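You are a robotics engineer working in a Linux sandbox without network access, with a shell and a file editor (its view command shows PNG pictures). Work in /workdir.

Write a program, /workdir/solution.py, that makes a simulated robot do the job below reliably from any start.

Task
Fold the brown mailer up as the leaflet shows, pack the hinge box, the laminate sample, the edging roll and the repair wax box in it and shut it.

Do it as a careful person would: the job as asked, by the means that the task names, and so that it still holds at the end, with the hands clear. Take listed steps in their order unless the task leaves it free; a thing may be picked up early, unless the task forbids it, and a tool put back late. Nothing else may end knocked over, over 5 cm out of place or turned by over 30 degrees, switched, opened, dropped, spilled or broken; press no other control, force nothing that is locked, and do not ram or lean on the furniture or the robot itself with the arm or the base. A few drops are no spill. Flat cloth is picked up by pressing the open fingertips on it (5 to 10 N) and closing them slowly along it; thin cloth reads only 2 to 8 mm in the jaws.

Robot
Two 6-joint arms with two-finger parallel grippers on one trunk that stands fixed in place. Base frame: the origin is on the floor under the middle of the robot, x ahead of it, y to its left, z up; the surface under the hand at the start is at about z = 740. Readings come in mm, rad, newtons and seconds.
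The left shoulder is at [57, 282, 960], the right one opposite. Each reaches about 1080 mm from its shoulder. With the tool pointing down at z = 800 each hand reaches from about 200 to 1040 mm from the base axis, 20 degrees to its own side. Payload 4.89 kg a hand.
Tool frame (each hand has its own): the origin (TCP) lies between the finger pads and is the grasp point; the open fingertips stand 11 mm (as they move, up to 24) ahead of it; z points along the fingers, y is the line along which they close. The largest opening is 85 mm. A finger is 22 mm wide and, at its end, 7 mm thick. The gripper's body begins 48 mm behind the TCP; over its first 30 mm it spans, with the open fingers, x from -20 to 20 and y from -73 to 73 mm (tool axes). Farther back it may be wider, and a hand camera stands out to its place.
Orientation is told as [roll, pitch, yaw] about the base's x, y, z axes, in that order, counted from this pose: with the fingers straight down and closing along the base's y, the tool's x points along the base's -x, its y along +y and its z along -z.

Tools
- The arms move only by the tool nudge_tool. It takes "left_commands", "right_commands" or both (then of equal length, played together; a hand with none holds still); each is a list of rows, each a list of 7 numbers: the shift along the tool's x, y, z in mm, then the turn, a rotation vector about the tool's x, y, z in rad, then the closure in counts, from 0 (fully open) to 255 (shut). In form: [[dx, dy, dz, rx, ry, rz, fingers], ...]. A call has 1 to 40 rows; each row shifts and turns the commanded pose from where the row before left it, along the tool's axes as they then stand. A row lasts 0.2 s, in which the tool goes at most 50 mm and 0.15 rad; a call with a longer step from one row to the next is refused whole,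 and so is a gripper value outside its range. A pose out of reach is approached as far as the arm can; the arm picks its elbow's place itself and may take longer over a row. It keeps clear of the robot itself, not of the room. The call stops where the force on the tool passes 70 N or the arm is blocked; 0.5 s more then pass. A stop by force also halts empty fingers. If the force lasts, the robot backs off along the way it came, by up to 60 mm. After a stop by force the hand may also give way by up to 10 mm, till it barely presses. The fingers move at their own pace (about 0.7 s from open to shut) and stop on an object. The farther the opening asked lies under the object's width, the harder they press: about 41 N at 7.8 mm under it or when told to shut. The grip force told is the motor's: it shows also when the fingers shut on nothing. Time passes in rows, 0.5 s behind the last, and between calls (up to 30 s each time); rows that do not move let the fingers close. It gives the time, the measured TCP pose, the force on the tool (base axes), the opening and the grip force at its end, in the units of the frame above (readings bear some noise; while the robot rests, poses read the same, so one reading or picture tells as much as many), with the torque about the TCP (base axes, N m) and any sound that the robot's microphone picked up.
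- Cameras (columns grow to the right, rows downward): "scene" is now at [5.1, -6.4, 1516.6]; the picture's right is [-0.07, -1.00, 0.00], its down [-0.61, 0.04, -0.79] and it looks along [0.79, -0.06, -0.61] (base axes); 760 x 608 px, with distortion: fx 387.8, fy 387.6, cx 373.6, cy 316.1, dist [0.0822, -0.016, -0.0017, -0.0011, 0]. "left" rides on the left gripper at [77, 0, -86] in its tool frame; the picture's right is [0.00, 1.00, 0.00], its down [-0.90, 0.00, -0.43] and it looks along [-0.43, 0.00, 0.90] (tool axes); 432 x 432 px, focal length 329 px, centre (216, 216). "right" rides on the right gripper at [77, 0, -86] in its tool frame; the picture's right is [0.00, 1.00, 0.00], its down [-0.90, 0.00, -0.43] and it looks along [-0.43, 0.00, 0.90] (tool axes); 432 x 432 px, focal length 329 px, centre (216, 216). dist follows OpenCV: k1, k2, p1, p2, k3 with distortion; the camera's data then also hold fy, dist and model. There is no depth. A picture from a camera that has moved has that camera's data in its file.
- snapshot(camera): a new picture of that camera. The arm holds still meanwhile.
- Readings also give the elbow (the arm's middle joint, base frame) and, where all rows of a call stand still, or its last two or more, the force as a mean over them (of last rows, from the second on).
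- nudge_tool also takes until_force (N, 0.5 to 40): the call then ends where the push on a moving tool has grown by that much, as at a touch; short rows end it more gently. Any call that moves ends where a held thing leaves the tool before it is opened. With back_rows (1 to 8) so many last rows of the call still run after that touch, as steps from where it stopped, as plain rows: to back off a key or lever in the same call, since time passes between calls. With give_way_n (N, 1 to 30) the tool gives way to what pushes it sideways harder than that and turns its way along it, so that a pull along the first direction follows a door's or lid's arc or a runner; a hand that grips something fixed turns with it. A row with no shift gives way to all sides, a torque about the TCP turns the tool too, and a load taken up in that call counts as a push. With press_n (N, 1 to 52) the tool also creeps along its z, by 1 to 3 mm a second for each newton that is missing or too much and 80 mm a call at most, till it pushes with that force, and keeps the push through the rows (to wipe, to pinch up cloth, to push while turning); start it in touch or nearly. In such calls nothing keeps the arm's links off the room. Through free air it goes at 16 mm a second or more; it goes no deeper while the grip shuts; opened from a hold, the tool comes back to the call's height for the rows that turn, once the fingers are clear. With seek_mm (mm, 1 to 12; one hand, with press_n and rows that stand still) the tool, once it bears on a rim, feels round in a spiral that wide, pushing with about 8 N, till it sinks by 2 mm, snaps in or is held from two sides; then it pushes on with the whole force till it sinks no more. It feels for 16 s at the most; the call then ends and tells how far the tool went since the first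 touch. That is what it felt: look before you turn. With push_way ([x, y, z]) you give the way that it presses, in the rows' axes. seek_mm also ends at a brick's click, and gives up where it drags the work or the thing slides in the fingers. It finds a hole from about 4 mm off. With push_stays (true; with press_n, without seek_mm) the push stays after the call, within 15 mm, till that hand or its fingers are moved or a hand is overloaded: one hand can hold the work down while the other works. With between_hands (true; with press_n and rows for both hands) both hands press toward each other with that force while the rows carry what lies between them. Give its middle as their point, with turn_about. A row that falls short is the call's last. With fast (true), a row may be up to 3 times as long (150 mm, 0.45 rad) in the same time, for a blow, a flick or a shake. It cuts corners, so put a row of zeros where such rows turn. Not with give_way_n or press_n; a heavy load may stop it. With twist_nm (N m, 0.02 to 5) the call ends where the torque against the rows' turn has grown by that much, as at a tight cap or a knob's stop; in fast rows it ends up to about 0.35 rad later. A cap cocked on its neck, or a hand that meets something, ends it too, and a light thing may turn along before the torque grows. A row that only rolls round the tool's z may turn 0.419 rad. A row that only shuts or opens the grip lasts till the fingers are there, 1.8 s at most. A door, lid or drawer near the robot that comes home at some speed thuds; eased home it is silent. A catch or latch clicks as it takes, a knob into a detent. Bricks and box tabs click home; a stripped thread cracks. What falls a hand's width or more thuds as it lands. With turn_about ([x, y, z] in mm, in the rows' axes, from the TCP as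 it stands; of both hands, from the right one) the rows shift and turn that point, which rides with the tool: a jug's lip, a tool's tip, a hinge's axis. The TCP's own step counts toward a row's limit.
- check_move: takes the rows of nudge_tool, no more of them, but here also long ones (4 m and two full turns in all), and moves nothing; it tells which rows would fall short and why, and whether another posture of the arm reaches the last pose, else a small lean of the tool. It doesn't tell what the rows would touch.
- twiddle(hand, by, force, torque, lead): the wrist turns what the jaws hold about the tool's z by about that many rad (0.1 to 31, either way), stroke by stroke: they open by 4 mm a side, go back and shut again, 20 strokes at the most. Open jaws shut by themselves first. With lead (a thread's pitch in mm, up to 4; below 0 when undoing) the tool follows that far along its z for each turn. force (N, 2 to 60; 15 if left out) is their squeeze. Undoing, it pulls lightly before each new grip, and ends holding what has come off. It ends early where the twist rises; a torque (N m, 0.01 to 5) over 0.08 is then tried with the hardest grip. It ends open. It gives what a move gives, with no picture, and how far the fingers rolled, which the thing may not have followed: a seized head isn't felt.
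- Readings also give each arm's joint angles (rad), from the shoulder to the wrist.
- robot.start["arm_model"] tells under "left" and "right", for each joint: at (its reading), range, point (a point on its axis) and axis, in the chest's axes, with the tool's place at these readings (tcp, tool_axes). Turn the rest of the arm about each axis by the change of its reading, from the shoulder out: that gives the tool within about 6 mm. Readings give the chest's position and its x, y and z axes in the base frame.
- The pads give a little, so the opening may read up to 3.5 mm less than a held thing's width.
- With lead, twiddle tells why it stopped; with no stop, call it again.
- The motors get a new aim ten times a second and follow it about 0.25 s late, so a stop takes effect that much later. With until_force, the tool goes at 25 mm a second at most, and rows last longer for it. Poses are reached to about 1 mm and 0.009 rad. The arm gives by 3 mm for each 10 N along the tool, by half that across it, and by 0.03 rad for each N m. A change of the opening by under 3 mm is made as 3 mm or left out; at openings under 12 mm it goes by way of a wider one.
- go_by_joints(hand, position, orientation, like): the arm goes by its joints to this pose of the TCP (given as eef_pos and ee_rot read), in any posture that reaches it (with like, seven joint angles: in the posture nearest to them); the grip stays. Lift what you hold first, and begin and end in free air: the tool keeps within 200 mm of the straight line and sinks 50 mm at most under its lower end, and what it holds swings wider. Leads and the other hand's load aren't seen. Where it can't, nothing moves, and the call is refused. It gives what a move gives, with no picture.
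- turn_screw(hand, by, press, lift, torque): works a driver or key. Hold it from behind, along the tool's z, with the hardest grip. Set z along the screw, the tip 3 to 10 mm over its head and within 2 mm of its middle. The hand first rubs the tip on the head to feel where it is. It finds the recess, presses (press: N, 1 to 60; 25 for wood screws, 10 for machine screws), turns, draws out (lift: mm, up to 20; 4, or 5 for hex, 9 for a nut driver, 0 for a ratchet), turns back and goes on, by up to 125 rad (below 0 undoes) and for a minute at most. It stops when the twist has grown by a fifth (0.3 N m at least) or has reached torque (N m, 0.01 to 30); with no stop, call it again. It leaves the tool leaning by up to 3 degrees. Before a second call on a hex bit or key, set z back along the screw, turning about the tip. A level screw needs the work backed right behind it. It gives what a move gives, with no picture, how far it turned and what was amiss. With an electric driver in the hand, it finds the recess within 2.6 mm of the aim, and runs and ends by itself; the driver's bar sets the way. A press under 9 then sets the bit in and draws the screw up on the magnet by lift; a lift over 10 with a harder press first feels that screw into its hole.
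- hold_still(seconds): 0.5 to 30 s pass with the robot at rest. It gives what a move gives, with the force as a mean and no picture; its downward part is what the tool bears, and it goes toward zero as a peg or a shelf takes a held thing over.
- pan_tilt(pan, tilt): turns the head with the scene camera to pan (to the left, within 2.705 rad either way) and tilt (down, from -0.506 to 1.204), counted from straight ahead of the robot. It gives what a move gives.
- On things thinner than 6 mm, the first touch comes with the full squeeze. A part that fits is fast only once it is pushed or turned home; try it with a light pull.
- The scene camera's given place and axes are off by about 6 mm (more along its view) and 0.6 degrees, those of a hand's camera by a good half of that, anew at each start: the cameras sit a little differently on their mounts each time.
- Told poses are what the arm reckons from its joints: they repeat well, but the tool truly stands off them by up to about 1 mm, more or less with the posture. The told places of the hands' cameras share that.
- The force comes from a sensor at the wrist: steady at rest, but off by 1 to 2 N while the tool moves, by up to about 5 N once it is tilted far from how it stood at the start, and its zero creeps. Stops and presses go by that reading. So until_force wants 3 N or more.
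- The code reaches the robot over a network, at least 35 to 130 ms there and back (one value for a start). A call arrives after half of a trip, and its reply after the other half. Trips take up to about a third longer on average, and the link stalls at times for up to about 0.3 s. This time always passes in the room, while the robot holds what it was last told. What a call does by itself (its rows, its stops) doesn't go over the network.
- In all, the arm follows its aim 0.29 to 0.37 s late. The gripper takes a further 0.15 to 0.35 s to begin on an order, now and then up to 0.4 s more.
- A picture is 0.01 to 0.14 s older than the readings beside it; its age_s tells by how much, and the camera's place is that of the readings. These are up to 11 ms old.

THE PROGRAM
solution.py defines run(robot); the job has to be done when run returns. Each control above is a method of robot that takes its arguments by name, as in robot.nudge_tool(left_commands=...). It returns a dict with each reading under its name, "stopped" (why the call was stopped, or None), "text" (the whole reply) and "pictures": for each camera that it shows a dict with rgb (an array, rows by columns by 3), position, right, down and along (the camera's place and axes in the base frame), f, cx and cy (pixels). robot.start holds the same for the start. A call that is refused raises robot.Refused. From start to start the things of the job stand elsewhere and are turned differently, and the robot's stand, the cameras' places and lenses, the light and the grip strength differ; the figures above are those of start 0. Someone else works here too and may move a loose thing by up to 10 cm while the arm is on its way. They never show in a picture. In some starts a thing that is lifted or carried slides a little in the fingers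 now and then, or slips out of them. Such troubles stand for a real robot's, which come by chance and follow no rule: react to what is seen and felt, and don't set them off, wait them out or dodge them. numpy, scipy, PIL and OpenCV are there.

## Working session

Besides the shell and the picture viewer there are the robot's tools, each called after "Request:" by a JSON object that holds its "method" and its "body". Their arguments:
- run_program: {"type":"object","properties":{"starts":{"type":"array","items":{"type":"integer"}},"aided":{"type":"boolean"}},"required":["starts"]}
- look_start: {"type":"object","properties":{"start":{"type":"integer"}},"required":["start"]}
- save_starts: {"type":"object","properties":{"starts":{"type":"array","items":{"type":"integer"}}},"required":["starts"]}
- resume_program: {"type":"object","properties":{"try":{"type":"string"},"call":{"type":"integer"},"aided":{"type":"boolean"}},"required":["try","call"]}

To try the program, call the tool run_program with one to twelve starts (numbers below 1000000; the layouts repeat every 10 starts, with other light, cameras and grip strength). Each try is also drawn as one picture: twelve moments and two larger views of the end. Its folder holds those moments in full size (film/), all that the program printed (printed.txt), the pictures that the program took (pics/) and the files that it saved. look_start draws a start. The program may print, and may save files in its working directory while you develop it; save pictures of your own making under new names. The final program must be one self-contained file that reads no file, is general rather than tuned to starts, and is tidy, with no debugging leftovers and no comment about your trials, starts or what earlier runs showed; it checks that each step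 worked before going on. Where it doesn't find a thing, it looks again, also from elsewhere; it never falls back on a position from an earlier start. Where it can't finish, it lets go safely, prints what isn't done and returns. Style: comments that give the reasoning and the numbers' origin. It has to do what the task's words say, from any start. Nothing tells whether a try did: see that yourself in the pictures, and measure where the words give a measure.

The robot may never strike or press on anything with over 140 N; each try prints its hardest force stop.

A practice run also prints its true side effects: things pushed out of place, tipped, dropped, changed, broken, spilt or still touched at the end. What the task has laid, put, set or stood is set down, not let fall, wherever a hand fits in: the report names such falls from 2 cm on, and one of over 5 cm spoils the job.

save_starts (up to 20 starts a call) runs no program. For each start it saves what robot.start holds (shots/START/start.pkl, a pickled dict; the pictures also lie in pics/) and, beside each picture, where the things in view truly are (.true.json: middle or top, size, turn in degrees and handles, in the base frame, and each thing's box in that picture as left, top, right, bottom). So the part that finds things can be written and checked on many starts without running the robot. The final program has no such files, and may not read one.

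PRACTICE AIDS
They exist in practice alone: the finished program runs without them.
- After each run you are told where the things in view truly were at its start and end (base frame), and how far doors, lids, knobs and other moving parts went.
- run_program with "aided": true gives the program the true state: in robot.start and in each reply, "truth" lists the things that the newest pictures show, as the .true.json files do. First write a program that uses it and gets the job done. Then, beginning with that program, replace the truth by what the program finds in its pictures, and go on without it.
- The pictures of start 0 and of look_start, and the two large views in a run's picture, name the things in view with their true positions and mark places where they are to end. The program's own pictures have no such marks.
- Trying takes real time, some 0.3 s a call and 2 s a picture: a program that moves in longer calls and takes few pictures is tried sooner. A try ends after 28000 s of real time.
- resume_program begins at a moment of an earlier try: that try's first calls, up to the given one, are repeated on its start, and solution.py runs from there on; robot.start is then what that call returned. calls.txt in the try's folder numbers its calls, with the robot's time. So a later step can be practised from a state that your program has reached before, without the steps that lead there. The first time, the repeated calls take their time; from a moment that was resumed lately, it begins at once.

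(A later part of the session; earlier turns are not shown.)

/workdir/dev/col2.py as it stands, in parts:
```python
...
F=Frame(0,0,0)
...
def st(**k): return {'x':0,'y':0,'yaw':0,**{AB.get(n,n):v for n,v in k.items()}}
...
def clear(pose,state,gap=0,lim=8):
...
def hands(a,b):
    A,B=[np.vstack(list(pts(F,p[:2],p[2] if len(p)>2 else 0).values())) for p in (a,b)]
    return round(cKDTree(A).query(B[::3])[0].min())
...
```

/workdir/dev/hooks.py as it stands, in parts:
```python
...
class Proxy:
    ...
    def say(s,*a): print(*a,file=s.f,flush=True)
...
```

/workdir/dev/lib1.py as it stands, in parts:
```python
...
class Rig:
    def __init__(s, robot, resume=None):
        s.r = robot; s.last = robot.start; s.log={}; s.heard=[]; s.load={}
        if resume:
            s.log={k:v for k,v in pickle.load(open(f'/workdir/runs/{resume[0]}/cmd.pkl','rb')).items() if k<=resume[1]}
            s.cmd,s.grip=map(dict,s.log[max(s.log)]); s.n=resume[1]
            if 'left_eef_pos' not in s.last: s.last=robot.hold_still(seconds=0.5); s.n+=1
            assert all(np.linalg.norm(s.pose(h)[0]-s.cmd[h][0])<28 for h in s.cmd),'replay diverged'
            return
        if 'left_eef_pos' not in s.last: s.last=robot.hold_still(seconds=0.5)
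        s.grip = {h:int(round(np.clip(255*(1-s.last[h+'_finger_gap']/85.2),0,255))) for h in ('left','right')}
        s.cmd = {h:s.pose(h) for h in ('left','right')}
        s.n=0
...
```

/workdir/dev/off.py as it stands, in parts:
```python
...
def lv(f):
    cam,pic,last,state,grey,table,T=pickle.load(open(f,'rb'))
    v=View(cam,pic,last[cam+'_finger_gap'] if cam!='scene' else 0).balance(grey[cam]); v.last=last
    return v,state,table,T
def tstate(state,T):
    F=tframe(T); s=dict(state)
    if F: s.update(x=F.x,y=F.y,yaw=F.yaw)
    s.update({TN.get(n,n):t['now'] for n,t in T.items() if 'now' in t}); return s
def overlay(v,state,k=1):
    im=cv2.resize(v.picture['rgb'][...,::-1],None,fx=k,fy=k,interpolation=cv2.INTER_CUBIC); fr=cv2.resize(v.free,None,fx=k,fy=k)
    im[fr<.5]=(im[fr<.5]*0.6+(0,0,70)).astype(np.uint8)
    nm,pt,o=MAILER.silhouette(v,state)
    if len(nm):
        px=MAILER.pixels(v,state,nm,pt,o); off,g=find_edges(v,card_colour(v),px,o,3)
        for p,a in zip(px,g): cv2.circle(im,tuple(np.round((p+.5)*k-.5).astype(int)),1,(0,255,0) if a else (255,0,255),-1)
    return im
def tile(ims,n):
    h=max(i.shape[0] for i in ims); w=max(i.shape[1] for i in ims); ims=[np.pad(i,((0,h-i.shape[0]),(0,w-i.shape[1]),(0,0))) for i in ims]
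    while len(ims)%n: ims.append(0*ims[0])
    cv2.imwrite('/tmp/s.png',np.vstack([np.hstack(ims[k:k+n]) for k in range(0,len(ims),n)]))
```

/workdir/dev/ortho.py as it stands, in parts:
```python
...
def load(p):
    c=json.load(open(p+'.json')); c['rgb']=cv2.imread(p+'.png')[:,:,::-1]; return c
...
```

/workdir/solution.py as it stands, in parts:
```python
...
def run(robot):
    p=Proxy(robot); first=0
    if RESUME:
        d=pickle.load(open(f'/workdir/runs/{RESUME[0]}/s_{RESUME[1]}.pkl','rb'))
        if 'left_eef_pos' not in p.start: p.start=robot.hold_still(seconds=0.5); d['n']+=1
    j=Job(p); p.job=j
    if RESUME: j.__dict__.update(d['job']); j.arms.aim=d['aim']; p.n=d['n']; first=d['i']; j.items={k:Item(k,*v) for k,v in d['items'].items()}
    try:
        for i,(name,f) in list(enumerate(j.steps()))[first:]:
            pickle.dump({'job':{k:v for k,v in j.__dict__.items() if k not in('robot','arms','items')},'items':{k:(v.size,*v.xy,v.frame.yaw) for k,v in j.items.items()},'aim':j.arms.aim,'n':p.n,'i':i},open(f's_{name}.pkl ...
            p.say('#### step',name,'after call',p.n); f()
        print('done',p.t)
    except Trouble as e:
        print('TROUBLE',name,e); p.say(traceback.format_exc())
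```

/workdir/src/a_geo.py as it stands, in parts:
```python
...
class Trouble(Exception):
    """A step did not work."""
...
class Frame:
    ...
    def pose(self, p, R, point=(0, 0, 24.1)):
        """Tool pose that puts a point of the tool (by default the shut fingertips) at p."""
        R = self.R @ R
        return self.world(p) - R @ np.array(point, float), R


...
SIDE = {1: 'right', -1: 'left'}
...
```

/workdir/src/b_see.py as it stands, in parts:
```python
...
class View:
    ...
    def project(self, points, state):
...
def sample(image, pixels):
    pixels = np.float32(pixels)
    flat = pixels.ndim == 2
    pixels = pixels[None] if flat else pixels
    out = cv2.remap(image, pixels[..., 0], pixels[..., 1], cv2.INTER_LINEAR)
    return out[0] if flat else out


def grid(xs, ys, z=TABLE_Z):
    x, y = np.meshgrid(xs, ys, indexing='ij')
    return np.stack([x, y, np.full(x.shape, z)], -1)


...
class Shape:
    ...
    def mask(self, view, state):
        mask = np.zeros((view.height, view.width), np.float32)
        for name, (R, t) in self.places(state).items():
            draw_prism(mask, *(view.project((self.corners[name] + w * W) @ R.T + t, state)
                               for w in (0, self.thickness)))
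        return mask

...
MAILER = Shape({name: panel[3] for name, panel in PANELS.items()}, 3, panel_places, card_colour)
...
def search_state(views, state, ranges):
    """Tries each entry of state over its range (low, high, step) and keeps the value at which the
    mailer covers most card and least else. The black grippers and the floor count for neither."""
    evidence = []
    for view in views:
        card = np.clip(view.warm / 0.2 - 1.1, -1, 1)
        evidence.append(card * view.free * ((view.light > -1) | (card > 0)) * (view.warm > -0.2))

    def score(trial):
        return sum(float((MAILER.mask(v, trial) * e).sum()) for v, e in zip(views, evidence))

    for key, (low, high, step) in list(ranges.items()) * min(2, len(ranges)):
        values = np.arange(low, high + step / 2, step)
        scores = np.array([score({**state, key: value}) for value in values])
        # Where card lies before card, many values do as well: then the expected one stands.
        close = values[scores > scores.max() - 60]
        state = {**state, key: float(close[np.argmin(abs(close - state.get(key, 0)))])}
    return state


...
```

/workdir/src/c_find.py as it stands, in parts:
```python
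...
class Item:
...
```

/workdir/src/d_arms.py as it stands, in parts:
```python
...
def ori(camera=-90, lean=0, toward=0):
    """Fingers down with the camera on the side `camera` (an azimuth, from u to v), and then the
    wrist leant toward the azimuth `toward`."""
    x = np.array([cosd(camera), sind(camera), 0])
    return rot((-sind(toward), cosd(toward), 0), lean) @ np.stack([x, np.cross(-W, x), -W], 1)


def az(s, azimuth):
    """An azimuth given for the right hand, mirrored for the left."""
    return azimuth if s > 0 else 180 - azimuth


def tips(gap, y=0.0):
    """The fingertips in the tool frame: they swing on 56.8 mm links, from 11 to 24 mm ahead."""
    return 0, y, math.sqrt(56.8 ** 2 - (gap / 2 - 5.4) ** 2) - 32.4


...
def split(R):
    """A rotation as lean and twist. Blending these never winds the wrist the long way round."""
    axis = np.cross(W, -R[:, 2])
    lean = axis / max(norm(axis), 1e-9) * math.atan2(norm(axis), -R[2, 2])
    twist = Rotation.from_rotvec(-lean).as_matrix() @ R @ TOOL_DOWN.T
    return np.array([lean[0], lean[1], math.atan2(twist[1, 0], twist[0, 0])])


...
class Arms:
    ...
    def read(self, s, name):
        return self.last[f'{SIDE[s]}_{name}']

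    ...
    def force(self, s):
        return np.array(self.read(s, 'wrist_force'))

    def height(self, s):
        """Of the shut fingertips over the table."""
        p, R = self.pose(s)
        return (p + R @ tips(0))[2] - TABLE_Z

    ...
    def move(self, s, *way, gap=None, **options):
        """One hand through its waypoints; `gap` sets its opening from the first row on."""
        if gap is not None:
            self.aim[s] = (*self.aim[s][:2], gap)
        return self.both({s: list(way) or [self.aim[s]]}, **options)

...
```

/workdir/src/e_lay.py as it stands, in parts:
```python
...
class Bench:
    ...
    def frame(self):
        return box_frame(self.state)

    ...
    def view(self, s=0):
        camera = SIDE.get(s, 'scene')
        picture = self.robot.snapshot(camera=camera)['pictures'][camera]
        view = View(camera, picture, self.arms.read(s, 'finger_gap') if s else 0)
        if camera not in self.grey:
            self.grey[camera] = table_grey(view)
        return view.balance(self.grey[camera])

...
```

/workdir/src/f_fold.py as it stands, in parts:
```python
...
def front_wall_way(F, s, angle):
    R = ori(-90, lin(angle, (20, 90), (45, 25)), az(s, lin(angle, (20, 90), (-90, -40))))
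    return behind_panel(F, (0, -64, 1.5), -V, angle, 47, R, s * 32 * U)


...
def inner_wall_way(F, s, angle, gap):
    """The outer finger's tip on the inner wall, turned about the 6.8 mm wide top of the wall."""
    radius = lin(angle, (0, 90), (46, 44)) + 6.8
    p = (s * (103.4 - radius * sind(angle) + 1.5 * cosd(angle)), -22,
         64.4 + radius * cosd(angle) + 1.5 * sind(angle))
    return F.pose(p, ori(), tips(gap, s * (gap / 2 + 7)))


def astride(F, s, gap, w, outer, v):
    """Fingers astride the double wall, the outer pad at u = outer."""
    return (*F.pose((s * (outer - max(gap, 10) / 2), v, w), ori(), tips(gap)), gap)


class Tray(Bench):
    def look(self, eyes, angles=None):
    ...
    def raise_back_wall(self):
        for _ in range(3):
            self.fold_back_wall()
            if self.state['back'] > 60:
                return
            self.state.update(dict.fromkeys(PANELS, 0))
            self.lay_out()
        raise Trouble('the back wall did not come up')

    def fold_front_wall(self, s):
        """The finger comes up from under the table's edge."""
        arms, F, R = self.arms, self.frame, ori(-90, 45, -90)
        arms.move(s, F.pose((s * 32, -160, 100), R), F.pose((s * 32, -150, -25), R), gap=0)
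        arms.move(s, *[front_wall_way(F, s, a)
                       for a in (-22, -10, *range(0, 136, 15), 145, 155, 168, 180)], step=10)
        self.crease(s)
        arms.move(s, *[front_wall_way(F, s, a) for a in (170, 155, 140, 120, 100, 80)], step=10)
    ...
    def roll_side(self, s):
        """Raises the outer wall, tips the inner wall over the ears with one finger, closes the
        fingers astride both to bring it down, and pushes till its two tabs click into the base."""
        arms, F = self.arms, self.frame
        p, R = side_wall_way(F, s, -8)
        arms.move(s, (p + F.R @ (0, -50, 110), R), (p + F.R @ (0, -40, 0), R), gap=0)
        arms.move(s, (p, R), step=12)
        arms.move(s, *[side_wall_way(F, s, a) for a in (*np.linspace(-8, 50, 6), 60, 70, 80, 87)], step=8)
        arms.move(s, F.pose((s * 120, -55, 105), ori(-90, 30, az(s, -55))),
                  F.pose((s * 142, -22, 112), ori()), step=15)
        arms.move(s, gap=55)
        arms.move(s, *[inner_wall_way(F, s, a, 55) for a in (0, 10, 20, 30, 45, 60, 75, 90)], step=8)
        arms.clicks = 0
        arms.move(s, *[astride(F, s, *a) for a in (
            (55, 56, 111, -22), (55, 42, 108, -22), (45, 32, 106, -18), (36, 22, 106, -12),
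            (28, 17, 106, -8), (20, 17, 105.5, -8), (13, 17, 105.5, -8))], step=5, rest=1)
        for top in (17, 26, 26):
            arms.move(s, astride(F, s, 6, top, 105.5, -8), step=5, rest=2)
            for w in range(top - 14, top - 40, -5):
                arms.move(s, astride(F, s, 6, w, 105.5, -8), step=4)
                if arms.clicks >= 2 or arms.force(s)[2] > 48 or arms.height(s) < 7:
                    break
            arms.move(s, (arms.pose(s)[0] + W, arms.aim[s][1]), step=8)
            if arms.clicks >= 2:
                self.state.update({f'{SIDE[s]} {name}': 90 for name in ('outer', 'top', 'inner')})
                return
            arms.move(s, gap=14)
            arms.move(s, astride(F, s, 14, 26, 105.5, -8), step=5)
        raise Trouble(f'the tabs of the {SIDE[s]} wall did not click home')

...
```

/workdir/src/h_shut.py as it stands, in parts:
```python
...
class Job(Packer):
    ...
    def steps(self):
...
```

```bash
cd /workdir && sed -n '/step hold/,/step rbe/p' runs/045_start6/log.txt | cut -c1-300; ls runs/045_start6 | head -30; grep -n "look" runs/045_start3/log.txt | tail -5 | cut -c1-250
```

```text
#### step hold after call 111
112 hold_flat:1095 L[-70,1,109]F[-1,0,1] | [0,1,1]y-0 bw=90 lbe=-44 l=-24 rlw=33
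113 press_base:1086 L[-32,27,14]F[-1,0,2] | [0,1,1]y-0 bw=90 lbe=-44 l=-24 rlw=33
114 press_base:1087 L[-32,27,4]F[1,2,40] | [0,1,1]y-0 bw=90 lbe=-44 l=-24 rlw=33
116 t=171 ## look [259] frame err [0.1, -0.7] -0.2 at [-3.2, -3.8] 0.5 bw=92/90 lbe=-43/-44 l=-29/-24 rlw=36/33
#### step front after call 116
117 fold_front_wall:1167 L[-32,27,4]F[2,2,41] R[33,-151,-28]F[-1,1,1] | [0,1,1]y-0 bw=90 lbe=-44 l=-24
118 fold_front_wall:1168 L[-33,28,5]F[-2,-2,6] R[33,-30,34]F[-1,-1,4] | [0,5,1]y2 bw=89 fw=139 lbe=-44 lfe=-11 l=-24 rfe=-11 TEXT ['stopped in row 29 (left hand): the force on the tool passed its limit at 70 N (the readings are from after the']
119 fold_front_wall:1168 L[-35,28,3]F[-10,4,39]g2/7 R[33,-31,35]F[1,-1,4] | [0,6,1]y2 bw=89 fw=138 lbe=-44 lfe=-9 l=-24 rfe=-9
120 insist:1072 L[-34,28,3]F[-10,4,39]g1/6 R[32,-32,38]F[0,-2,1] | [0,6,1]y2 bw=89 fw=134 lbe=-44 lfe=-5 l=-24 rfe=-5
121 insist:1072 L[-34,28,3]F[-10,3,39]g1/6 R[32,-31,133]F[-1,0,0] | [0,6,1]y2 bw=89 fw=76 lbe=-44 lfe=-5 l=-24 rfe=-5 rlw=33
122 stand_by:1106 L[-34,28,3]F[-10,3,40]g1/7 R[220,-10,158]F[-1,0,0] | [0,6,1]y2 bw=89 fw=75 lbe=-44 lfe=-5 l=-24 rlw=33
124 t=187 ## look [220] frame err [-0.1, -1.1] -0.4 at [-3.3, 1.2] 2.3 bw=90/89 fw=-0/75 lbe=-43/-44 lfe=0/-5 l=-29/-24 rlw=35/33
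125 fold_front_wall:1167 L[-34,24,3]F[-9,3,40]g1/7 R[31,-151,-27]F[0,1,2] | [0,1,1]y0 bw=89 fw=75 lbe=-44 lfe=-5 l=-24 rfe=-5
126 fold_front_wall:1168 L[-33,24,4]F[0,-4,8] R[32,-28,32]F[-1,-1,6] | [0,4,1]y2 bw=88 fw=143 lbe=-44 lfe=-21 l=-24 rfe=-21 TEXT ['stopped in row 29 (left hand): the force on the tool passed its limit at 70 N (the readings are from after the']
127 fold_front_wall:1168 L[-34,24,3]F[-9,2,38]g1/7 R[32,-29,33]F[-1,-1,5] | [0,4,1]y2 bw=88 fw=142 lbe=-44 lfe=-19 l=-24 rfe=-19
128 insist:1072 L[-34,24,3]F[-9,2,38]g1/9 R[32,-30,35]F[-1,-4,2] | [0,4,1]y2 bw=88 fw=140 lbe=-44 lfe=-15 l=-24 rfe=-15
129 insist:1072 L[-34,24,3]F[-9,3,38]g1/7 R[31,-29,130]F[-1,0,0] | [0,4,1]y2 bw=88 fw=80 lbe=-44 lfe=-9 l=-24 rfe=-9 rlw=33
130 stand_by:1106 L[-34,24,3]F[-8,2,38]g2/7 R[219,-11,158]F[-1,-1,0] | [0,4,1]y2 bw=88 fw=80 lbe=-44 lfe=-9 l=-24 rlw=33
132 t=202 ## look [228] frame err [0.4, -0.9] -0.6 at [-3.4, 4.2] 3.7 bw=89/88 fw=-0/80 lbe=-43/-44 lfe=0/-9 l=-28/-24 rlw=35/33
133 fold_front_wall:1167 L[-34,22,3]F[-8,2,38]g2/6 R[32,-151,-27]F[-1,0,2] | [-1,1,1]y1 bw=88 fw=80 lbe=-44 lfe=-9 l=-24 rfe=-9
134 fold_front_wall:1168 L[-34,22,3]F[-7,6,36]g2/7 R[32,-21,17]F[2,-13,24] | [1,3,1]y1 bw=88 fw=162 lbe=-44 lfe=-79 l=-24 rfe=-78
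135 crease:1121 L[-34,23,3]F[-7,6,36]g1/10 R[32,-21,17]F[2,-14,24] | [1,3,1]y1 bw=88 fw=162 lbe=-44 lfe=-79 l=-24 rfe=-79
136 fold_front_wall:1171 L[-34,22,3]F[-7,4,38]g2/7 R[32,-86,43]F[-1,0,0] | [1,3,1]y1 bw=88 fw=94 lbe=-44 lfe=-44 l=-24 rfe=-44
137 fold_front_wall:1172 L[-34,22,3]F[-8,4,38]g2/7 R[32,-95,113]F[-1,0,0] | [1,3,1]y1 bw=88 fw=94 lbe=-44 lfe=-44 l=-24 rfe=-44
138 stand_by:1106 L[-34,22,3]F[-8,3,38]g2/7 R[220,-11,158]F[-1,0,0] | [1,3,1]y1 bw=88 fw=94 lbe=-44 lfe=-44 l=-24 rlw=33
140 t=224 ## look [261] frame err [0.1, -0.8] -0.2 at [-2.5, 6.2] 4.5 bw=89/88 fw=95/94 lbe=-43/-44 lfe=-44/-44 l=-28/-24 rlw=35/33
#### step rbe after call 140
calls.txt
film
film.png
log.txt
pics
printed.txt
s_back.pkl
s_front.pkl
s_hold.pkl
s_lay.pkl
s_lbe.pkl
s_lfe.pkl
s_rbe.pkl
s_rfe.pkl
s_survey.pkl
s_swap.pkl
solution.py
v002.pkl
v003.pkl
v004.pkl
v006.pkl
v007.pkl
v009.pkl
v010.pkl
v012.pkl
v013.pkl
v016.pkl
v019.pkl
v031.pkl
v032.pkl
133:148 t=264 ## look [271] frame err [0.5, 0.3] 0.2 at [-2.1, -0.2] 1.3 bw=82/81 fw=94/85 lbe=88/87 lfe=-45/88 l=-23/-24 rbe=89/88 rfe=90/88 rlw=34/32
137:153 t=268 ## look [270] frame err [0.4, 0.3] 0.3 at [-2.1, -0.2] 1.3 bw=82/81 fw=94/85 lbe=88/87 lfe=-45/88 l=-23/-24 rbe=89/88 rfe=90/88 rlw=34/32
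144:161 t=286 ## look [270] frame err [0.6, 0.4] 0.3 at [-2.3, -0.2] 1.3 bw=82/81 fw=94/85 lbe=88/87 lfe=-45/92 l=-23/-24 rbe=89/88 rfe=90/88 rlw=34/32
148:166 t=290 ## look [270] frame err [0.5, 0.4] 0.3 at [-2.3, -0.2] 1.3 bw=82/81 fw=94/85 lbe=88/87 lfe=-45/92 l=-23/-24 rbe=89/88 rfe=90/88 rlw=34/32
155:174 t=307 ## look [271] frame err [0.5, 0.6] 0.2 at [-2.3, -0.1] 1.4 bw=82/81 fw=94/84 lbe=88/87 lfe=-45/93 l=-23/-24 rbe=89/88 rfe=90/88 rlw=34/32
```

```bash
cd /workdir && for r in 044_start0 045_start1 045_start3 045_start7; do echo $r; sed -n '/step hold/,/step rbe/p' runs/$r/log.txt | grep -E "press_base|fold_front|crease" | sed -n '2p;4,6p' | cut -c1-200; done; grep -n "118\b" runs/045_start6/calls.txt | cut -c1-600; cat runs/045_start6/printed.txt | cut -c1-400
```

```text
044_start0
86 press_base:1079 L[-32,26,4]F[-2,4,37] | [-1,0,1]y-0 bw=90 lbe=-44 l=-24 rlw=33
90 fold_front_wall:1161 L[-32,26,4]F[-2,6,35] R[32,-21,17]F[1,-17,24] | [-1,1,1]y1 bw=89 fw=162 lbe=-44 lfe=-79 l=-24 rfe=-77
91 crease:1114 L[-32,26,4]F[-2,6,35] R[32,-21,17]F[1,-17,24] | [-1,1,1]y1 bw=89 fw=162 lbe=-44 lfe=-79 l=-24 rfe=-77
92 fold_front_wall:1164 L[-32,26,4]F[-2,5,37] R[33,-84,44]F[-1,1,0] | [-1,1,1]y1 bw=89 fw=94 lbe=-44 lfe=-44 l=-24 rfe=-43
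045_start1
94 press_base:1087 L[-33,25,3]F[-2,3,37] | [0,0,1]y1 bw=89 lbe=-44 l=-26 rlw=31
98 fold_front_wall:1168 L[-33,26,3]F[-2,4,36] R[33,-20,17]F[2,-16,23] | [0,1,1]y1 bw=89 fw=162 lbe=-44 lfe=-78 l=-26 rfe=-77
99 crease:1121 L[-33,26,3]F[-2,5,36] R[33,-20,17]F[1,-15,22] | [0,1,1]y1 bw=89 fw=162 lbe=-44 lfe=-79 l=-26 rfe=-77
100 fold_front_wall:1171 L[-33,26,3]F[-3,4,37] R[32,-85,43]F[-1,0,0] | [0,1,1]y1 bw=89 fw=94 lbe=-44 lfe=-44 l=-26 rfe=-43
045_start3
98 press_base:1087 L[-32,25,4]F[-1,2,36] | [0,0,1]y0 bw=90 lbe=-44 l=-24 rbe=-44 rlw=32
102 fold_front_wall:1168 L[-32,26,4]F[-2,4,35] R[33,-20,17]F[1,-15,24] | [0,3,1]y1 bw=89 fw=161 lbe=-44 lfe=-78 l=-24 rbe=-44 rfe=-76
103 crease:1121 L[-32,26,4]F[-2,5,34] R[33,-20,17]F[3,-15,24] | [0,3,1]y1 bw=89 fw=162 lbe=-44 lfe=-79 l=-24 rbe=-44 rfe=-77
104 fold_front_wall:1171 L[-32,26,4]F[-2,3,36] R[34,-85,43]F[2,-1,1] | [0,3,1]y1 bw=89 fw=94 lbe=-44 lfe=-44 l=-24 rfe=-42
045_start7
66 press_base:1087 L[-32,26,4]F[-4,3,37] | [0,0,1]y0 bw=89 lbe=-44 l=-26 rlw=33
70 fold_front_wall:1168 L[-32,26,4]F[-3,3,36] R[32,-22,17]F[5,-17,22] | [0,1,1]y0 bw=89 fw=162 lbe=-44 lfe=-78 l=-26 rfe=-77
71 crease:1121 L[-32,27,4]F[-3,4,36] R[32,-22,17]F[4,-15,21] | [0,1,1]y0 bw=89 fw=162 lbe=-44 lfe=-79 l=-26 rfe=-77
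72 fold_front_wall:1171 L[-32,26,4]F[-3,3,37] R[32,-85,44]F[0,1,0] | [0,1,1]y0 bw=89 fw=94 lbe=-44 lfe=-44 l=-26 rfe=-43
118:118 180.8 s nudge_tool
Trying again: the arm was stopped: stopped in row 29 (left hand): the force on the tool passed its limit at 70 N (the readings are from after the stop); the commanded pose is now the measured one.
Trying again: the arm was stopped: stopped in row 29 (left hand): the force on the tool passed its limit at 70 N (the readings are from after the stop); the commanded pose is now the measured one.
Trying again: the panel "left front ear" stands at only -45 degrees.
Trying again: the panel "left front ear" stands at only -45 degrees.
TROUBLE lfe the panel "left front ear" stands at only -45 degrees
```

```bash
cd /workdir && cat > /tmp/t2.py <<'EOF'
exec(open('/workdir/dev/col2.py').read())
s=-1
hold=F.pose((s*32,27,4),ori(az(s,-95),28,az(s,-14)))
for a,e in ((110,0),(125,0),(139,-11),(143,-21),(150,-45),(162,-79)):
    S=st(front=a,back=90,lid=-24,rfe=e,lfe=e,lbe=-44,rbe=-44)
    print(a,clear(hold,S,lim=14),hands(hold,front_wall_way(F,1,a)))
EOF
python3 /tmp/t2.py
```

```text
110 pad-base:-1[-39,37,2] pad-table:-0 fin-base:0[-45,18,3] fin-table:3 body-lid:10[-94,69,102] body-left wing:8[-104,68,97] 64
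125 pad-base:-1[-39,37,2] pad-table:-0 fin-base:0[-45,18,3] fin-table:3 body-lid:10[-94,69,102] body-left wing:8[-104,68,97] 62
139 pad-base:-1[-39,37,2] pad-table:-0 fin-base:0[-45,18,3] fin-table:3 body-lid:10[-94,69,102] body-left wing:8[-104,68,97] 55
143 pad-base:-1[-39,37,2] pad-table:-0 fin-base:0[-45,18,3] fin-table:3 link-front:13[-65,1,42] body-lid:10[-94,69,102] body-left wing:8[-104,68,97] 52
150 pad-base:-1[-39,37,2] pad-table:-0 fin-base:0[-45,18,3] fin-table:3 link-front:10[-61,2,36] body-lid:10[-94,69,102] body-left wing:8[-104,68,97] 49
162 pad-base:-1[-39,37,2] pad-table:-0 fin-base:0[-45,18,3] fin-table:3 link-front:12[-75,7,29] body-lid:10[-94,69,102] body-left wing:8[-104,68,97] 44
```

```bash
cd /workdir && cat > /tmp/t3.py <<'EOF'
exec(open('/workdir/dev/off.py').read())
ims=[]
for f in ('045_start3/v147','045_start3/v148','045_start6/v123','045_start6/v124'):
    v,state,table,T=lv(f'runs/{f}.pkl'); im=overlay(v,tstate(state,T),1)
    card = np.clip(v.warm / 0.2 - 1.1, -1, 1); e=card * v.free * ((v.light > -1) | (card > 0)) * (v.warm > -0.2)
    e=cv2.cvtColor(np.uint8(127+127*e),cv2.COLOR_GRAY2BGR)
    if v.camera=='scene': im=im[176:608,160:592]; e=e[176:608,160:592]
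    ims+=[im,e]
tile(ims,4)
EOF
python3 /tmp/t3.py
```

```text
(no output)
```

View /tmp/s.png

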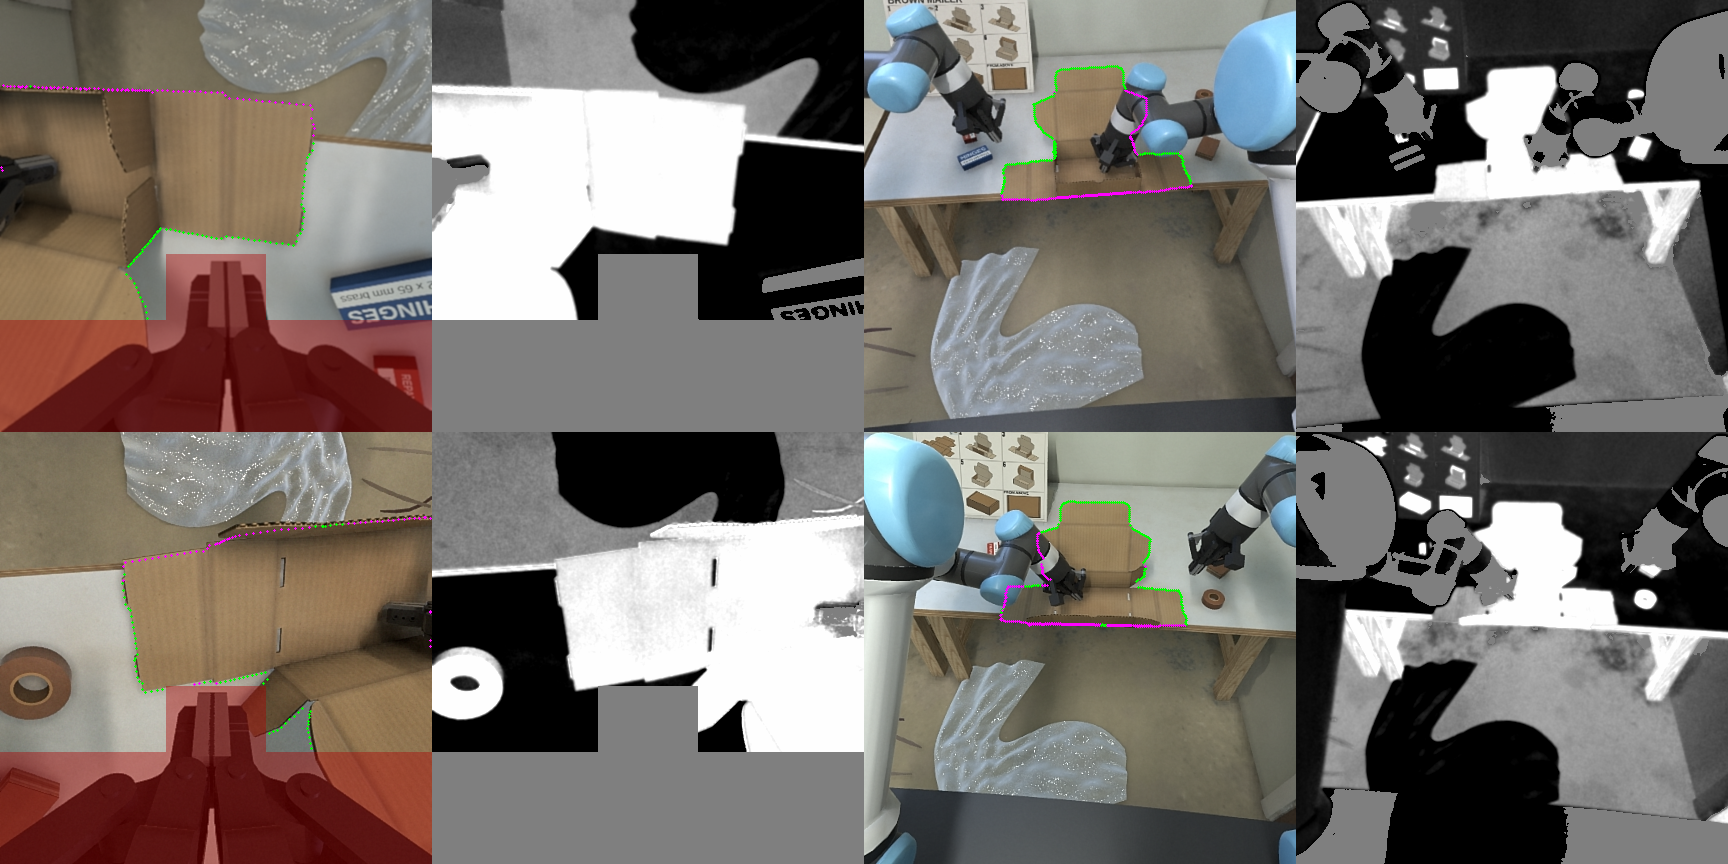

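```bash
cd /workdir && cat > /tmp/t4.py <<'EOF'
exec(open('/workdir/dev/off.py').read())
for r in ('044_start0','045_start1','045_start3','045_start6','045_start7'):
    fs=sorted(glob.glob(f'runs/{r}/v*.pkl')); acc={}
    for f in fs:
        v,state,table,T=lv(f)
        if 'x' not in state or abs(state.get('back',0))<50 or 'brown mailer' not in T: continue
        m=MAILER.mask(v,tstate(state,T)); card=(cv2.erode(m,np.ones((7,7)))>0)&(v.free>0)&(v.warm>0.25)&(v.light>-1)
        px=v.project(grid(table[0]-np.arange(60,140,3),table[1]+np.arange(-300,300,3)).reshape(-1,3)[::3],state); ok=(sample(v.free,px)>.99)&(sample(m,px)==0)&(sample(v.warm,px)>0.12)
        a=acc.setdefault(v.camera,[[],[]]); a[0].append(np.stack([v.warm[card],v.red[card]],1)); a[1].append(np.stack([sample(v.warm,px)[ok],sample(v.red,px)[ok]],1))
    for c,(a,b) in acc.items():
        a,b=np.vstack(a),np.vstack(b); q=lambda x:np.round(np.percentile(x,(5,50,95)),3).tolist()
        print(r,c,'card warm',q(a[:,0]),'red',q(a[:,1]),'| floor warm',q(b[:,0]),'red',q(b[:,1]))
EOF
python3 /tmp/t4.py
```

```text
044_start0 right card warm [0.405, 0.437, 0.502] red [0.164, 0.185, 0.22] | floor warm [0.184, 0.205, 0.221] red [0.054, 0.062, 0.077]
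044_start0 scene card warm [0.388, 0.421, 0.516] red [0.156, 0.175, 0.222] | floor warm [0.145, 0.221, 0.274] red [0.037, 0.068, 0.091]
044_start0 left card warm [0.393, 0.433, 0.552] red [0.157, 0.184, 0.234] | floor warm [0.145, 0.189, 0.208] red [0.037, 0.053, 0.061]
045_start1 right card warm [0.397, 0.425, 0.473] red [0.17, 0.185, 0.212] | floor warm [0.173, 0.193, 0.207] red [0.054, 0.065, 0.082]
045_start1 scene card warm [0.393, 0.427, 0.508] red [0.159, 0.176, 0.213] | floor warm [0.145, 0.224, 0.364] red [0.031, 0.064, 0.136]
045_start1 left card warm [0.407, 0.441, 0.561] red [0.162, 0.187, 0.226] | floor warm [0.168, 0.204, 0.224] red [0.036, 0.052, 0.063]
045_start3 right card warm [0.377, 0.432, 0.488] red [0.159, 0.187, 0.215] | floor warm [0.168, 0.196, 0.218] red [0.05, 0.068, 0.085]
045_start3 scene card warm [0.381, 0.459, 0.542] red [0.155, 0.186, 0.217] | floor warm [0.153, 0.238, 0.368] red [0.036, 0.073, 0.135]
045_start3 left card warm [0.419, 0.468, 0.533] red [0.175, 0.194, 0.228] | floor warm [0.123, 0.236, 0.265] red [0.022, 0.067, 0.084]
045_start6 right card warm [0.356, 0.439, 0.499] red [0.155, 0.188, 0.217] | floor warm [0.188, 0.212, 0.236] red [0.059, 0.074, 0.089]
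045_start6 scene card warm [0.335, 0.478, 0.552] red [0.141, 0.193, 0.222] | floor warm [0.16, 0.248, 0.29] red [0.041, 0.08, 0.095]
045_start6 left card warm [0.411, 0.477, 0.557] red [0.173, 0.201, 0.233] | floor warm [0.18, 0.28, 0.309] red [0.029, 0.089, 0.105]
045_start7 right card warm [0.403, 0.438, 0.481] red [0.17, 0.188, 0.209] | floor warm [0.17, 0.197, 0.218] red [0.045, 0.059, 0.073]
045_start7 scene card warm [0.393, 0.426, 0.496] red [0.168, 0.184, 0.21] | floor warm [0.142, 0.214, 0.262] red [0.036, 0.066, 0.083]
045_start7 left card warm [0.404, 0.441, 0.574] red [0.171, 0.19, 0.237] | floor warm [0.127, 0.182, 0.217] red [0.013, 0.053, 0.074]
```

```bash
cd /workdir && python3 - <<'EOF'
import re
p='src/b_see.py'; t=open(p).read()
t=t.replace('''    mailer covers most card and least else. The black grippers and the floor count for neither."""''','''    mailer covers most card and least else. The arms, black and blue, count for neither."""''')
t=t.replace("card = np.clip(view.warm / 0.2 - 1.1, -1, 1)","# Log(red / green) is over 0.15 for the card and under 0.11 for the brownish floor.\n        card = np.clip((view.red - 0.125) / 0.04, -1, 1)")
open(p,'w').write(t)
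EOF
cat > /tmp/t5.py <<'EOF'
exec(open('/workdir/dev/off.py').read())
SP={'front':(0,130),'back':(0,130),'left front ear':(-45,100),'right front ear':(-45,100),'left back ear':(-45,100),'right back ear':(-45,100),'right wing':(-10,100),'left wing':(-10,100),'lid':(-30,90),'flap':(0,90)}
for r in ('044_start0','045_start3','045_start6'):
    L=open(f'runs/{r}/log.txt').read().split('\n'); step=''
    for l in L:
        if l.startswith('#### step'): step=l.split()[2]
        if '## look' in l and step in ('back','front','rbe','rfe','lbe','lfe','rwing','lwing','flap','lower','shut'):
            n=int(l.split()[0]); a=lv(f'runs/{r}/v{n:03d}.pkl'); fs=f'runs/{r}/v{n-1:03d}.pkl'
            if not os.path.exists(fs): continue
            b=lv(fs); key={'back':'back','front':'front','rbe':'right back ear','rfe':'right front ear','lbe':'left back ear','lfe':'left front ear','rwing':'right wing','lwing':'left wing','flap':'flap','lower':'lid','shut':'lid'}[step]
            s=search_state([b[0],a[0]],a[1],{key:(*SP[key],5)}); T=tstate(a[1],{**b[3],**a[3]})
            print(r[4:],step,n,'exp',round(a[1][key]),'found',s[key],'true',round(T[key]),end=' | ')
    print()
EOF
python3 /tmp/t5.py
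```

```text
start0 back 83 exp 90 found 95.0 true 90 | start0 front 96 exp 90 found 100.0 true 94 | start0 rbe 104 exp 90 found 90.0 true 89 | start0 rfe 112 exp 90 found 90.0 true 87 | start0 lbe 131 exp 90 found 90.0 true 86 | start0 lfe 139 exp 90 found 90.0 true 88 | start0 rwing 360 exp 0 found 5.0 true -4 | start0 rwing 375 exp 90 found 100.0 true 93 | start0 lwing 384 exp 0 found 0.0 true 1 | start0 lwing 399 exp 90 found 90.0 true 94 | start0 flap 410 exp 57 found 75.0 true 57 | start0 lower 421 exp 33 found 40.0 true 33 | start0 shut 431 exp 90 found 90.0 true 91 | 
start3 back 95 exp 90 found 95.0 true 90 | start3 front 108 exp 90 found 105.0 true 94 | start3 rbe 116 exp 90 found 90.0 true 88 | start3 rfe 124 exp 90 found 90.0 true 88 | start3 lbe 140 exp 90 found 90.0 true 87 | start3 lfe 148 exp 90 found 90.0 true 88 | start3 lfe 153 exp -45 found 0.0 true 88 | start3 lfe 161 exp 90 found 90.0 true 92 | start3 lfe 166 exp -45 found 0.0 true 92 | start3 lfe 174 exp 90 found 90.0 true 93 | 
start6 back 111 exp 90 found 95.0 true 90 | start6 front 124 exp 0 found 80.0 true 75 | start6 front 132 exp 0 found 85.0 true 80 | start6 front 140 exp 90 found 105.0 true 94 | start6 rbe 148 exp 90 found 90.0 true 86 | start6 rfe 156 exp 90 found 90.0 true 88 | start6 lbe 172 exp 90 found 90.0 true 88 | start6 lfe 180 exp 90 found 90.0 true 88 | start6 lfe 185 exp -45 found 0.0 true 88 | start6 lfe 193 exp 90 found 90.0 true 92 | start6 lfe 198 exp -45 found 0.0 true 92 | start6 lfe 206 exp 90 found 90.0 true 92 | 
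```

```bash
cd /workdir && python3 - <<'EOF'
p='src/f_fold.py'; t=open(p).read()
a=t.index("        arms.move(s, F.pose((s * 120, -55, 105)"); b=t.index("        arms.move(s, gap=55)")
t=t[:a]+'''        # The hand swings out to the side before it climbs, or its links would catch the wall's edge.
        arms.move(s, *[F.pose((s * u, v, w), ori(-90, lean, az(s, toward))) for u, v, w, lean, toward in (
            (115, -50, 48, 45, -15), (115, -25, 52, 45, 0), (119, -22, 105, 28, 0), (142, -22, 112, 0, 0))],
            step=15)
'''+t[b:]
a=t.index("        for top in (17, 26, 26):"); b=t.index("        raise Trouble(f'the tabs of the")
t=t[:a]+'''        for _ in range(3):
            # Upright, the fingers would meet the base first. Leant by 35 degrees they guide the
            # tabs while the gripper's palm pushes on top of the wall.
            arms.move(s, astride(F, s, 13, 28, 105.5, 15, 35), step=5)
            arms.move(s, gap=6, rest=2)
            for w in (14, 7, 1, -4, -8):
                arms.move(s, astride(F, s, 6, w, 105.5, 15, 35), step=4)
                if arms.clicks >= 2 or arms.force(s)[2] > 48 or arms.height(s) < 10:
                    break
            arms.move(s, (arms.pose(s)[0] + W, arms.aim[s][1]), step=8)
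            if arms.clicks >= 2:
                self.state.update({f'{SIDE[s]} {name}': 90 for name in ('outer', 'top', 'inner')})
                return
            arms.move(s, gap=13)
'''+t[b:]
t=t.replace('''def astride(F, s, gap, w, outer, v):''','''def astride(F, s, gap, w, outer, v, lean=0):''').replace("v, w), ori(), tips(gap)), gap)\n\n\nclass Tray","v, w), ori(-90, lean, -90), tips(gap)), gap)\n\n\nclass Tray")
t=t.replace('''"""The outer finger's tip on the inner wall, turned about the 6.8 mm wide top of the wall."""''','''"""The back of the inner finger on the inner wall, which turns about the 6.8 mm wide top."""''')
open(p,'w').write(t)
EOF
grep -n "def inner_wall_way" -A8 src/f_fold.py
cat > dev/run.py <<'EOF'
RESUME=[]
PATCH={}
exec(open('/workdir/dev/resume.py').read())
def pick(p):
    def t_of(r,n):
        for l in open(f'/workdir/runs/{r}/calls.txt'):
            if l.split()[0]==str(n): return float(l.split()[1])
        return 1e9
    c=[(pickle.load(open(f'/workdir/runs/{r}/s_{s}.pkl','rb')),r,s) for r,s in RESUME]
    return min(c,key=lambda d:abs(t_of(d[1],d[0].get('call',d[0]['n']))-p.start['t']))
def run(robot):
    p=Proxy(robot); first=0; d=None
    if RESUME and p.start.get('t',9)>1:
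        extra='left_eef_pos' not in p.start
        if extra: p.start=robot.hold_still(seconds=0.5)
        d,r,s=pick(p); d['n']+=extra; print('resumed',r,s)
    j=Job(p); p.job=j
    if d:
        j.__dict__.update(d['job']); j.arms.aim=d['aim']; p.n=d['n']; first=[n for n,_ in j.steps()].index(s); j.items={k:Item(k,*v) for k,v in d['items'].items()}
    stop=PATCH.get((r,s),lambda j:None)(j) if d else None
    try:
        for i,(name,f) in list(enumerate(j.steps()))[first:]:
            pickle.dump({'job':{k:v for k,v in j.__dict__.items() if k not in('robot','arms','items') and not callable(v)},'items':{k:(v.size,*v.xy,v.frame.yaw) for k,v in j.items.items()},'aim':j.arms.aim,'n':p.n,'i':i},open(f's_{name}.pkl','wb'))
            p.say('#### step',name,'after call',p.n)
            if name==stop: break
            f()
        print('done',p.t)
    except Trouble as e:
        print('TROUBLE',name,e); p.say(traceback.format_exc())
EOF
cat > dev/resume.py <<'EOF'
RESUME=[('045_start7','lroll'),('045_start1','rroll'),('045_start6','front')]
def diag(j):
    arms,F,R,s=j.arms,j.frame,ori(-90,45,-90),1
    arms.move(s, F.pose((s * 32, -160, 100), R), F.pose((s * 32, -150, -25), R), gap=0)
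    arms.move(s, *[front_wall_way(F, s, a) for a in (-22, -10, *range(0, 121, 15))], step=10)
    try:
        for a in (*range(126,165,4),168,180): arms.move(s,front_wall_way(F,s,a),step=10)
    except Trouble as e: print(e)
    j.view(0); j.view(-1); j.view(1)
    return 'front'
PATCH={('045_start6','front'):diag,('045_start7','lroll'):lambda j:'p1',('045_start1','rroll'):lambda j:'p1'}
EOF
./mk; grep -n "^11[4-8] \|^125 " runs/045_start6/calls.txt runs/045_start7/calls.txt; grep "^200 " runs/045_start1/calls.txt
```

```text
50:def inner_wall_way(F, s, angle, gap):
51-    """The back of the inner finger on the inner wall, which turns about the 6.8 mm wide top."""
52-    radius = lin(angle, (0, 90), (46, 44)) + 6.8
53-    p = (s * (103.4 - radius * sind(angle) + 1.5 * cosd(angle)), -22,
54-         64.4 + radius * cosd(angle) + 1.5 * sind(angle))
55-    return F.pose(p, ori(), tips(gap, s * (gap / 2 + 7)))
56-
57-
58-def astride(F, s, gap, w, outer, v, lean=0):
runs/045_start6/calls.txt:114:114 171.1 s nudge_tool
runs/045_start6/calls.txt:115:115 171.2 s snapshot
runs/045_start6/calls.txt:116:116 171.3 s snapshot
runs/045_start6/calls.txt:117:117 174.5 s nudge_tool
runs/045_start6/calls.txt:118:118 180.8 s nudge_tool
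runs/045_start6/calls.txt:125:125 190.5 s nudge_tool
runs/045_start7/calls.txt:114:114 221.1 s nudge_tool
runs/045_start7/calls.txt:115:115 221.1 s snapshot
runs/045_start7/calls.txt:116:116 221.2 s snapshot
runs/045_start7/calls.txt:117:117 223.7 s nudge_tool
runs/045_start7/calls.txt:118:118 225.6 s nudge_tool
runs/045_start7/calls.txt:125:125 238.4 s snapshot
200 365.3 s nudge_tool
```

Request:
{"method": "resume_program", "body": {"try": "045_start7", "call": 125, "aided": true}}

```text
start 7: the program ran to its end; ended at 354 s after 61 calls; force stops 0; side effects: none; picture: runs/046_start7/film.png
truly, at the start (base frame, mm): brown mailer middle [734.0, 18.0, 741.0], turned -83.0 degrees; hinge box middle [859.0, 376.0, 749.0], turned -54.0 degrees; brown mailer inside top [738.0, 19.0, 743.0], turned -83.0 degrees; laminate sample middle [687.0, -276.0, 749.0], turned 160.0 degrees; edging roll middle [808.0, -338.0, 749.0], turned 38.0 degrees; repair wax box middle [718.0, 317.0, 748.0], turned -7.0 degrees; brown mailer left inner wall middle [710.0, 221.0, 741.0], turned to 0.0 degrees (shut 90.0, open 0.0); brown mailer left wall top middle [714.0, 187.0, 741.0], turned to 0.0 degrees (shut 90.0, open 0.0); brown mailer left outer wall middle [718.0, 152.0, 741.0], turned to 0.0 degrees (shut 90.0, open 0.0); brown mailer left front ear middle [625.0, 135.0, 741.0], turned to -0.0 degrees (shut 90.0, open 0.0); brown mailer left back ear middle [812.0, 157.0, 741.0], turned to 0.0 degrees (shut 90.0, open 0.0); brown mailer right front ear middle [656.0, -121.0, 741.0], turned to -0.0 degrees (shut 90.0, open 0.0); brown mailer left lid wing middle [910.0, 155.0, 741.0], turned to 0.0 degrees (shut 90.0, open 0.0); brown mailer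 right inner wall middle [758.0, -185.0, 741.0], turned to 0.0 degrees (shut 90.0, open 0.0); brown mailer right wall top middle [754.0, -151.0, 741.0], turned to 0.0 degrees (shut 90.0, open 0.0); brown mailer right outer wall middle [750.0, -116.0, 741.0], turned to 0.0 degrees (shut 90.0, open 0.0)
truly, at the end (base frame, mm): brown mailer middle [662.0, 19.0, 741.0], turned -88.0 degrees; hinge box middle [859.0, 376.0, 749.0], turned -54.0 degrees; brown mailer inside top [666.0, 19.0, 743.0], turned -88.0 degrees; laminate sample middle [687.0, -276.0, 749.0], turned 160.0 degrees; edging roll middle [808.0, -338.0, 749.0], turned 38.0 degrees; repair wax box middle [718.0, 317.0, 748.0], turned -7.0 degrees; brown mailer right lid wing middle [761.0, -93.0, 861.0], turned to -3.6 degrees (shut 90.0, open 0.0); brown mailer right wall top middle [666.0, -81.0, 804.0], turned to 93.4 degrees (shut 90.0, open 0.0); brown mailer left wall top middle [659.0, 119.0, 804.0], turned to 92.8 degrees (shut 90.0, open 0.0); brown mailer right outer wall middle [666.0, -85.0, 773.0], turned to 89.6 degrees (shut 90.0, open 0.0); brown mailer right inner wall middle [666.0, -77.0, 773.0], turned to 85.9 degrees (shut 90.0, open 0.0); brown mailer left lid wing middle [750.0, 138.0, 862.0], turned to 1.4 degrees (shut 90.0, open 0.0); brown mailer left outer wall middle [658.0, 122.0, 773.0], turned to 89.6 degrees (shut 90.0, open 0.0); brown mailer left inner wall middle [659.0, 115.0, 773.0], turned to 86.5 degrees (shut 90.0, open 0.0); brown mailer lid middle [755.0, 22.0, 861.0], turned to -25.5 degrees (shut 90.0, open 0.0); brown mailer tuck flap middle [795.0, 24.0, 941.0], turned to -0.0 degrees (shut 90.0, open 0.0)
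truly, parts that move: brown mailer left inner wall turns from 90 (shut) to 0 (open) degrees: 0 at the start, 0 to 112.8 on the way, 86.5 at the end; brown mailer left wall top turns from 90 (shut) to 0 (open) degrees: 0 at the start, 0 to 94 on the way, 92.8 at the end; brown mailer left outer wall turns from 90 (shut) to 0 (open) degrees: 0 at the start, 0 to 90.4 on the way, 89.6 at the end; brown mailer left front ear turns from 90 (shut) to 0 (open) degrees: -0 at the start, -78.9 to 158.9 on the way, 89.6 at the end; brown mailer left back ear turns from 90 (shut) to 0 (open) degrees: 0 at the start, -78.9 to 154.9 on the way, 89.6 at the end; brown mailer right front ear turns from 90 (shut) to 0 (open) degrees: -0 at the start, -77.4 to 158.3 on the way, 89.6 at the end; brown mailer left lid wing turns from 90 (shut) to 0 (open) degrees: 0 at the start, 0 to 5 on the way, 1.4 at the end; brown mailer right inner wall turns from 90 (shut) to 0 (open) degrees: 0 at the start, 0 to 108.8 on the way, 85.9 at the end
resumed 045_start7 lroll
done 354.2
```

Request:
{"method": "resume_program", "body": {"try": "045_start6", "call": 116, "aided": true}}

```text
start 6: the program ran to its end; ended at 191 s after 17 calls; force stops 0; side effects: spares mailer is still touched; spares mailer front is still touched; spares mailer right front ear is still touched; picture: runs/047_start6/film.png
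truly, at the start (base frame, mm): brown mailer middle [717.0, 27.0, 741.0], turned -103.0 degrees; hinge box middle [700.0, 378.0, 749.0], turned 67.0 degrees; brown mailer inside top [721.0, 26.0, 743.0], turned -103.0 degrees; laminate sample middle [778.0, -335.0, 749.0], turned 136.0 degrees; edging roll middle [846.0, -241.0, 749.0], turned 57.0 degrees; repair wax box middle [884.0, 230.0, 748.0], turned 13.0 degrees; brown mailer left front ear middle [655.0, 173.0, 741.0], turned to -0.0 degrees (shut 90.0, open 0.0); brown mailer left inner wall middle [764.0, 225.0, 741.0], turned to 0.0 degrees (shut 90.0, open 0.0); brown mailer left wall top middle [756.0, 192.0, 741.0], turned to 0.0 degrees (shut 90.0, open 0.0); brown mailer left outer wall middle [748.0, 158.0, 741.0], turned to 0.0 degrees (shut 90.0, open 0.0); brown mailer front wall middle [624.0, 49.0, 741.0], turned to 0.0 degrees (shut 90.0, open 0.0); brown mailer left back ear middle [838.0, 130.0, 741.0], turned to 0.0 degrees (shut 90.0, open 0.0); brown mailer right inner wall middle [670.0, -172.0, 741.0], turned to 0.0 degrees (shut 90.0, open 0.0); brown mailer right wall top middle [678.0, -139.0, 741.0], turned to 0.0 degrees (shut 90.0, open 0.0); brown mailer right front ear middle [596.0, -77.0, 741.0], turned to -0.0 degrees (shut 90.0, open 0.0); brown mailer right outer wall middle [686.0, -105.0, 741.0], turned to 0.0 degrees (shut 90.0, open 0.0)
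truly, at the end (base frame, mm): brown mailer middle [612.0, 22.0, 741.0], turned -89.0 degrees; brown mailer inside top [616.0, 22.0, 743.0], turned -89.0 degrees; laminate sample middle [778.0, -335.0, 749.0], turned 136.0 degrees; repair wax box middle [793.0, 327.0, 748.0], turned 14.0 degrees; brown mailer front wall middle [578.0, 22.0, 751.0], turned to 161.7 degrees (shut 90.0, open 0.0); brown mailer back wall middle [676.0, 22.0, 773.0], turned to 90.2 degrees (shut 90.0, open 0.0); brown mailer right front ear middle [569.0, -85.0, 778.0], turned to -77.2 degrees (shut 90.0, open 0.0); brown mailer left front ear middle [567.0, 127.0, 778.0], turned to -78.9 degrees (shut 90.0, open 0.0); brown mailer left outer wall middle [611.0, 157.0, 741.0], turned to 0.0 degrees (shut 90.0, open 0.0); brown mailer right outer wall middle [613.0, -113.0, 741.0], turned to 0.0 degrees (shut 90.0, open 0.0); brown mailer lid middle [701.0, 23.0, 862.0], turned to -24.1 degrees (shut 90.0, open 0.0); brown mailer left wall top middle [610.0, 192.0, 742.0], turned to 0.0 degrees (shut 90.0, open 0.0); brown mailer left lid wing middle [701.0, 138.0, 863.0], turned to 0.0 degrees (shut 90.0, open 0.0); brown mailer right lid wing middle [691.0, -89.0, 868.0], turned to 33.1 degrees (shut 90.0, open 0.0); brown mailer left inner wall middle [610.0, 226.0, 742.0], turned to 0.0 degrees (shut 90.0, open 0.0); brown mailer tuck flap middle [738.0, 23.0, 944.0], turned to -0.0 degrees (shut 90.0, open 0.0)
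truly, parts that move: brown mailer left front ear turns from 90 (shut) to 0 (open) degrees: -0 at the start, -78.9 to -0 on the way, -78.9 at the end; brown mailer left inner wall turns from 90 (shut) to 0 (open) degrees: 0 at the start, 0 to 0 on the way, 0 at the end; brown mailer left wall top turns from 90 (shut) to 0 (open) degrees: 0 at the start, 0 to 0 on the way, 0 at the end; brown mailer left outer wall turns from 90 (shut) to 0 (open) degrees: 0 at the start, 0 to 0.1 on the way, 0 at the end; brown mailer front wall turns from 90 (shut) to 0 (open) degrees: 0 at the start, -2.1 to 161.7 on the way, 161.7 at the end; brown mailer left back ear turns from 90 (shut) to 0 (open) degrees: 0 at the start, -78.9 to 0 on the way, -43.7 at the end; brown mailer right inner wall turns from 90 (shut) to 0 (open) degrees: 0 at the start, 0 to 0 on the way, 0 at the end; brown mailer right wall top turns from 90 (shut) to 0 (open) degrees: 0 at the start, 0 to 0.1 on the way, 0.1 at the end
resumed 045_start6 front
done 190.9
```

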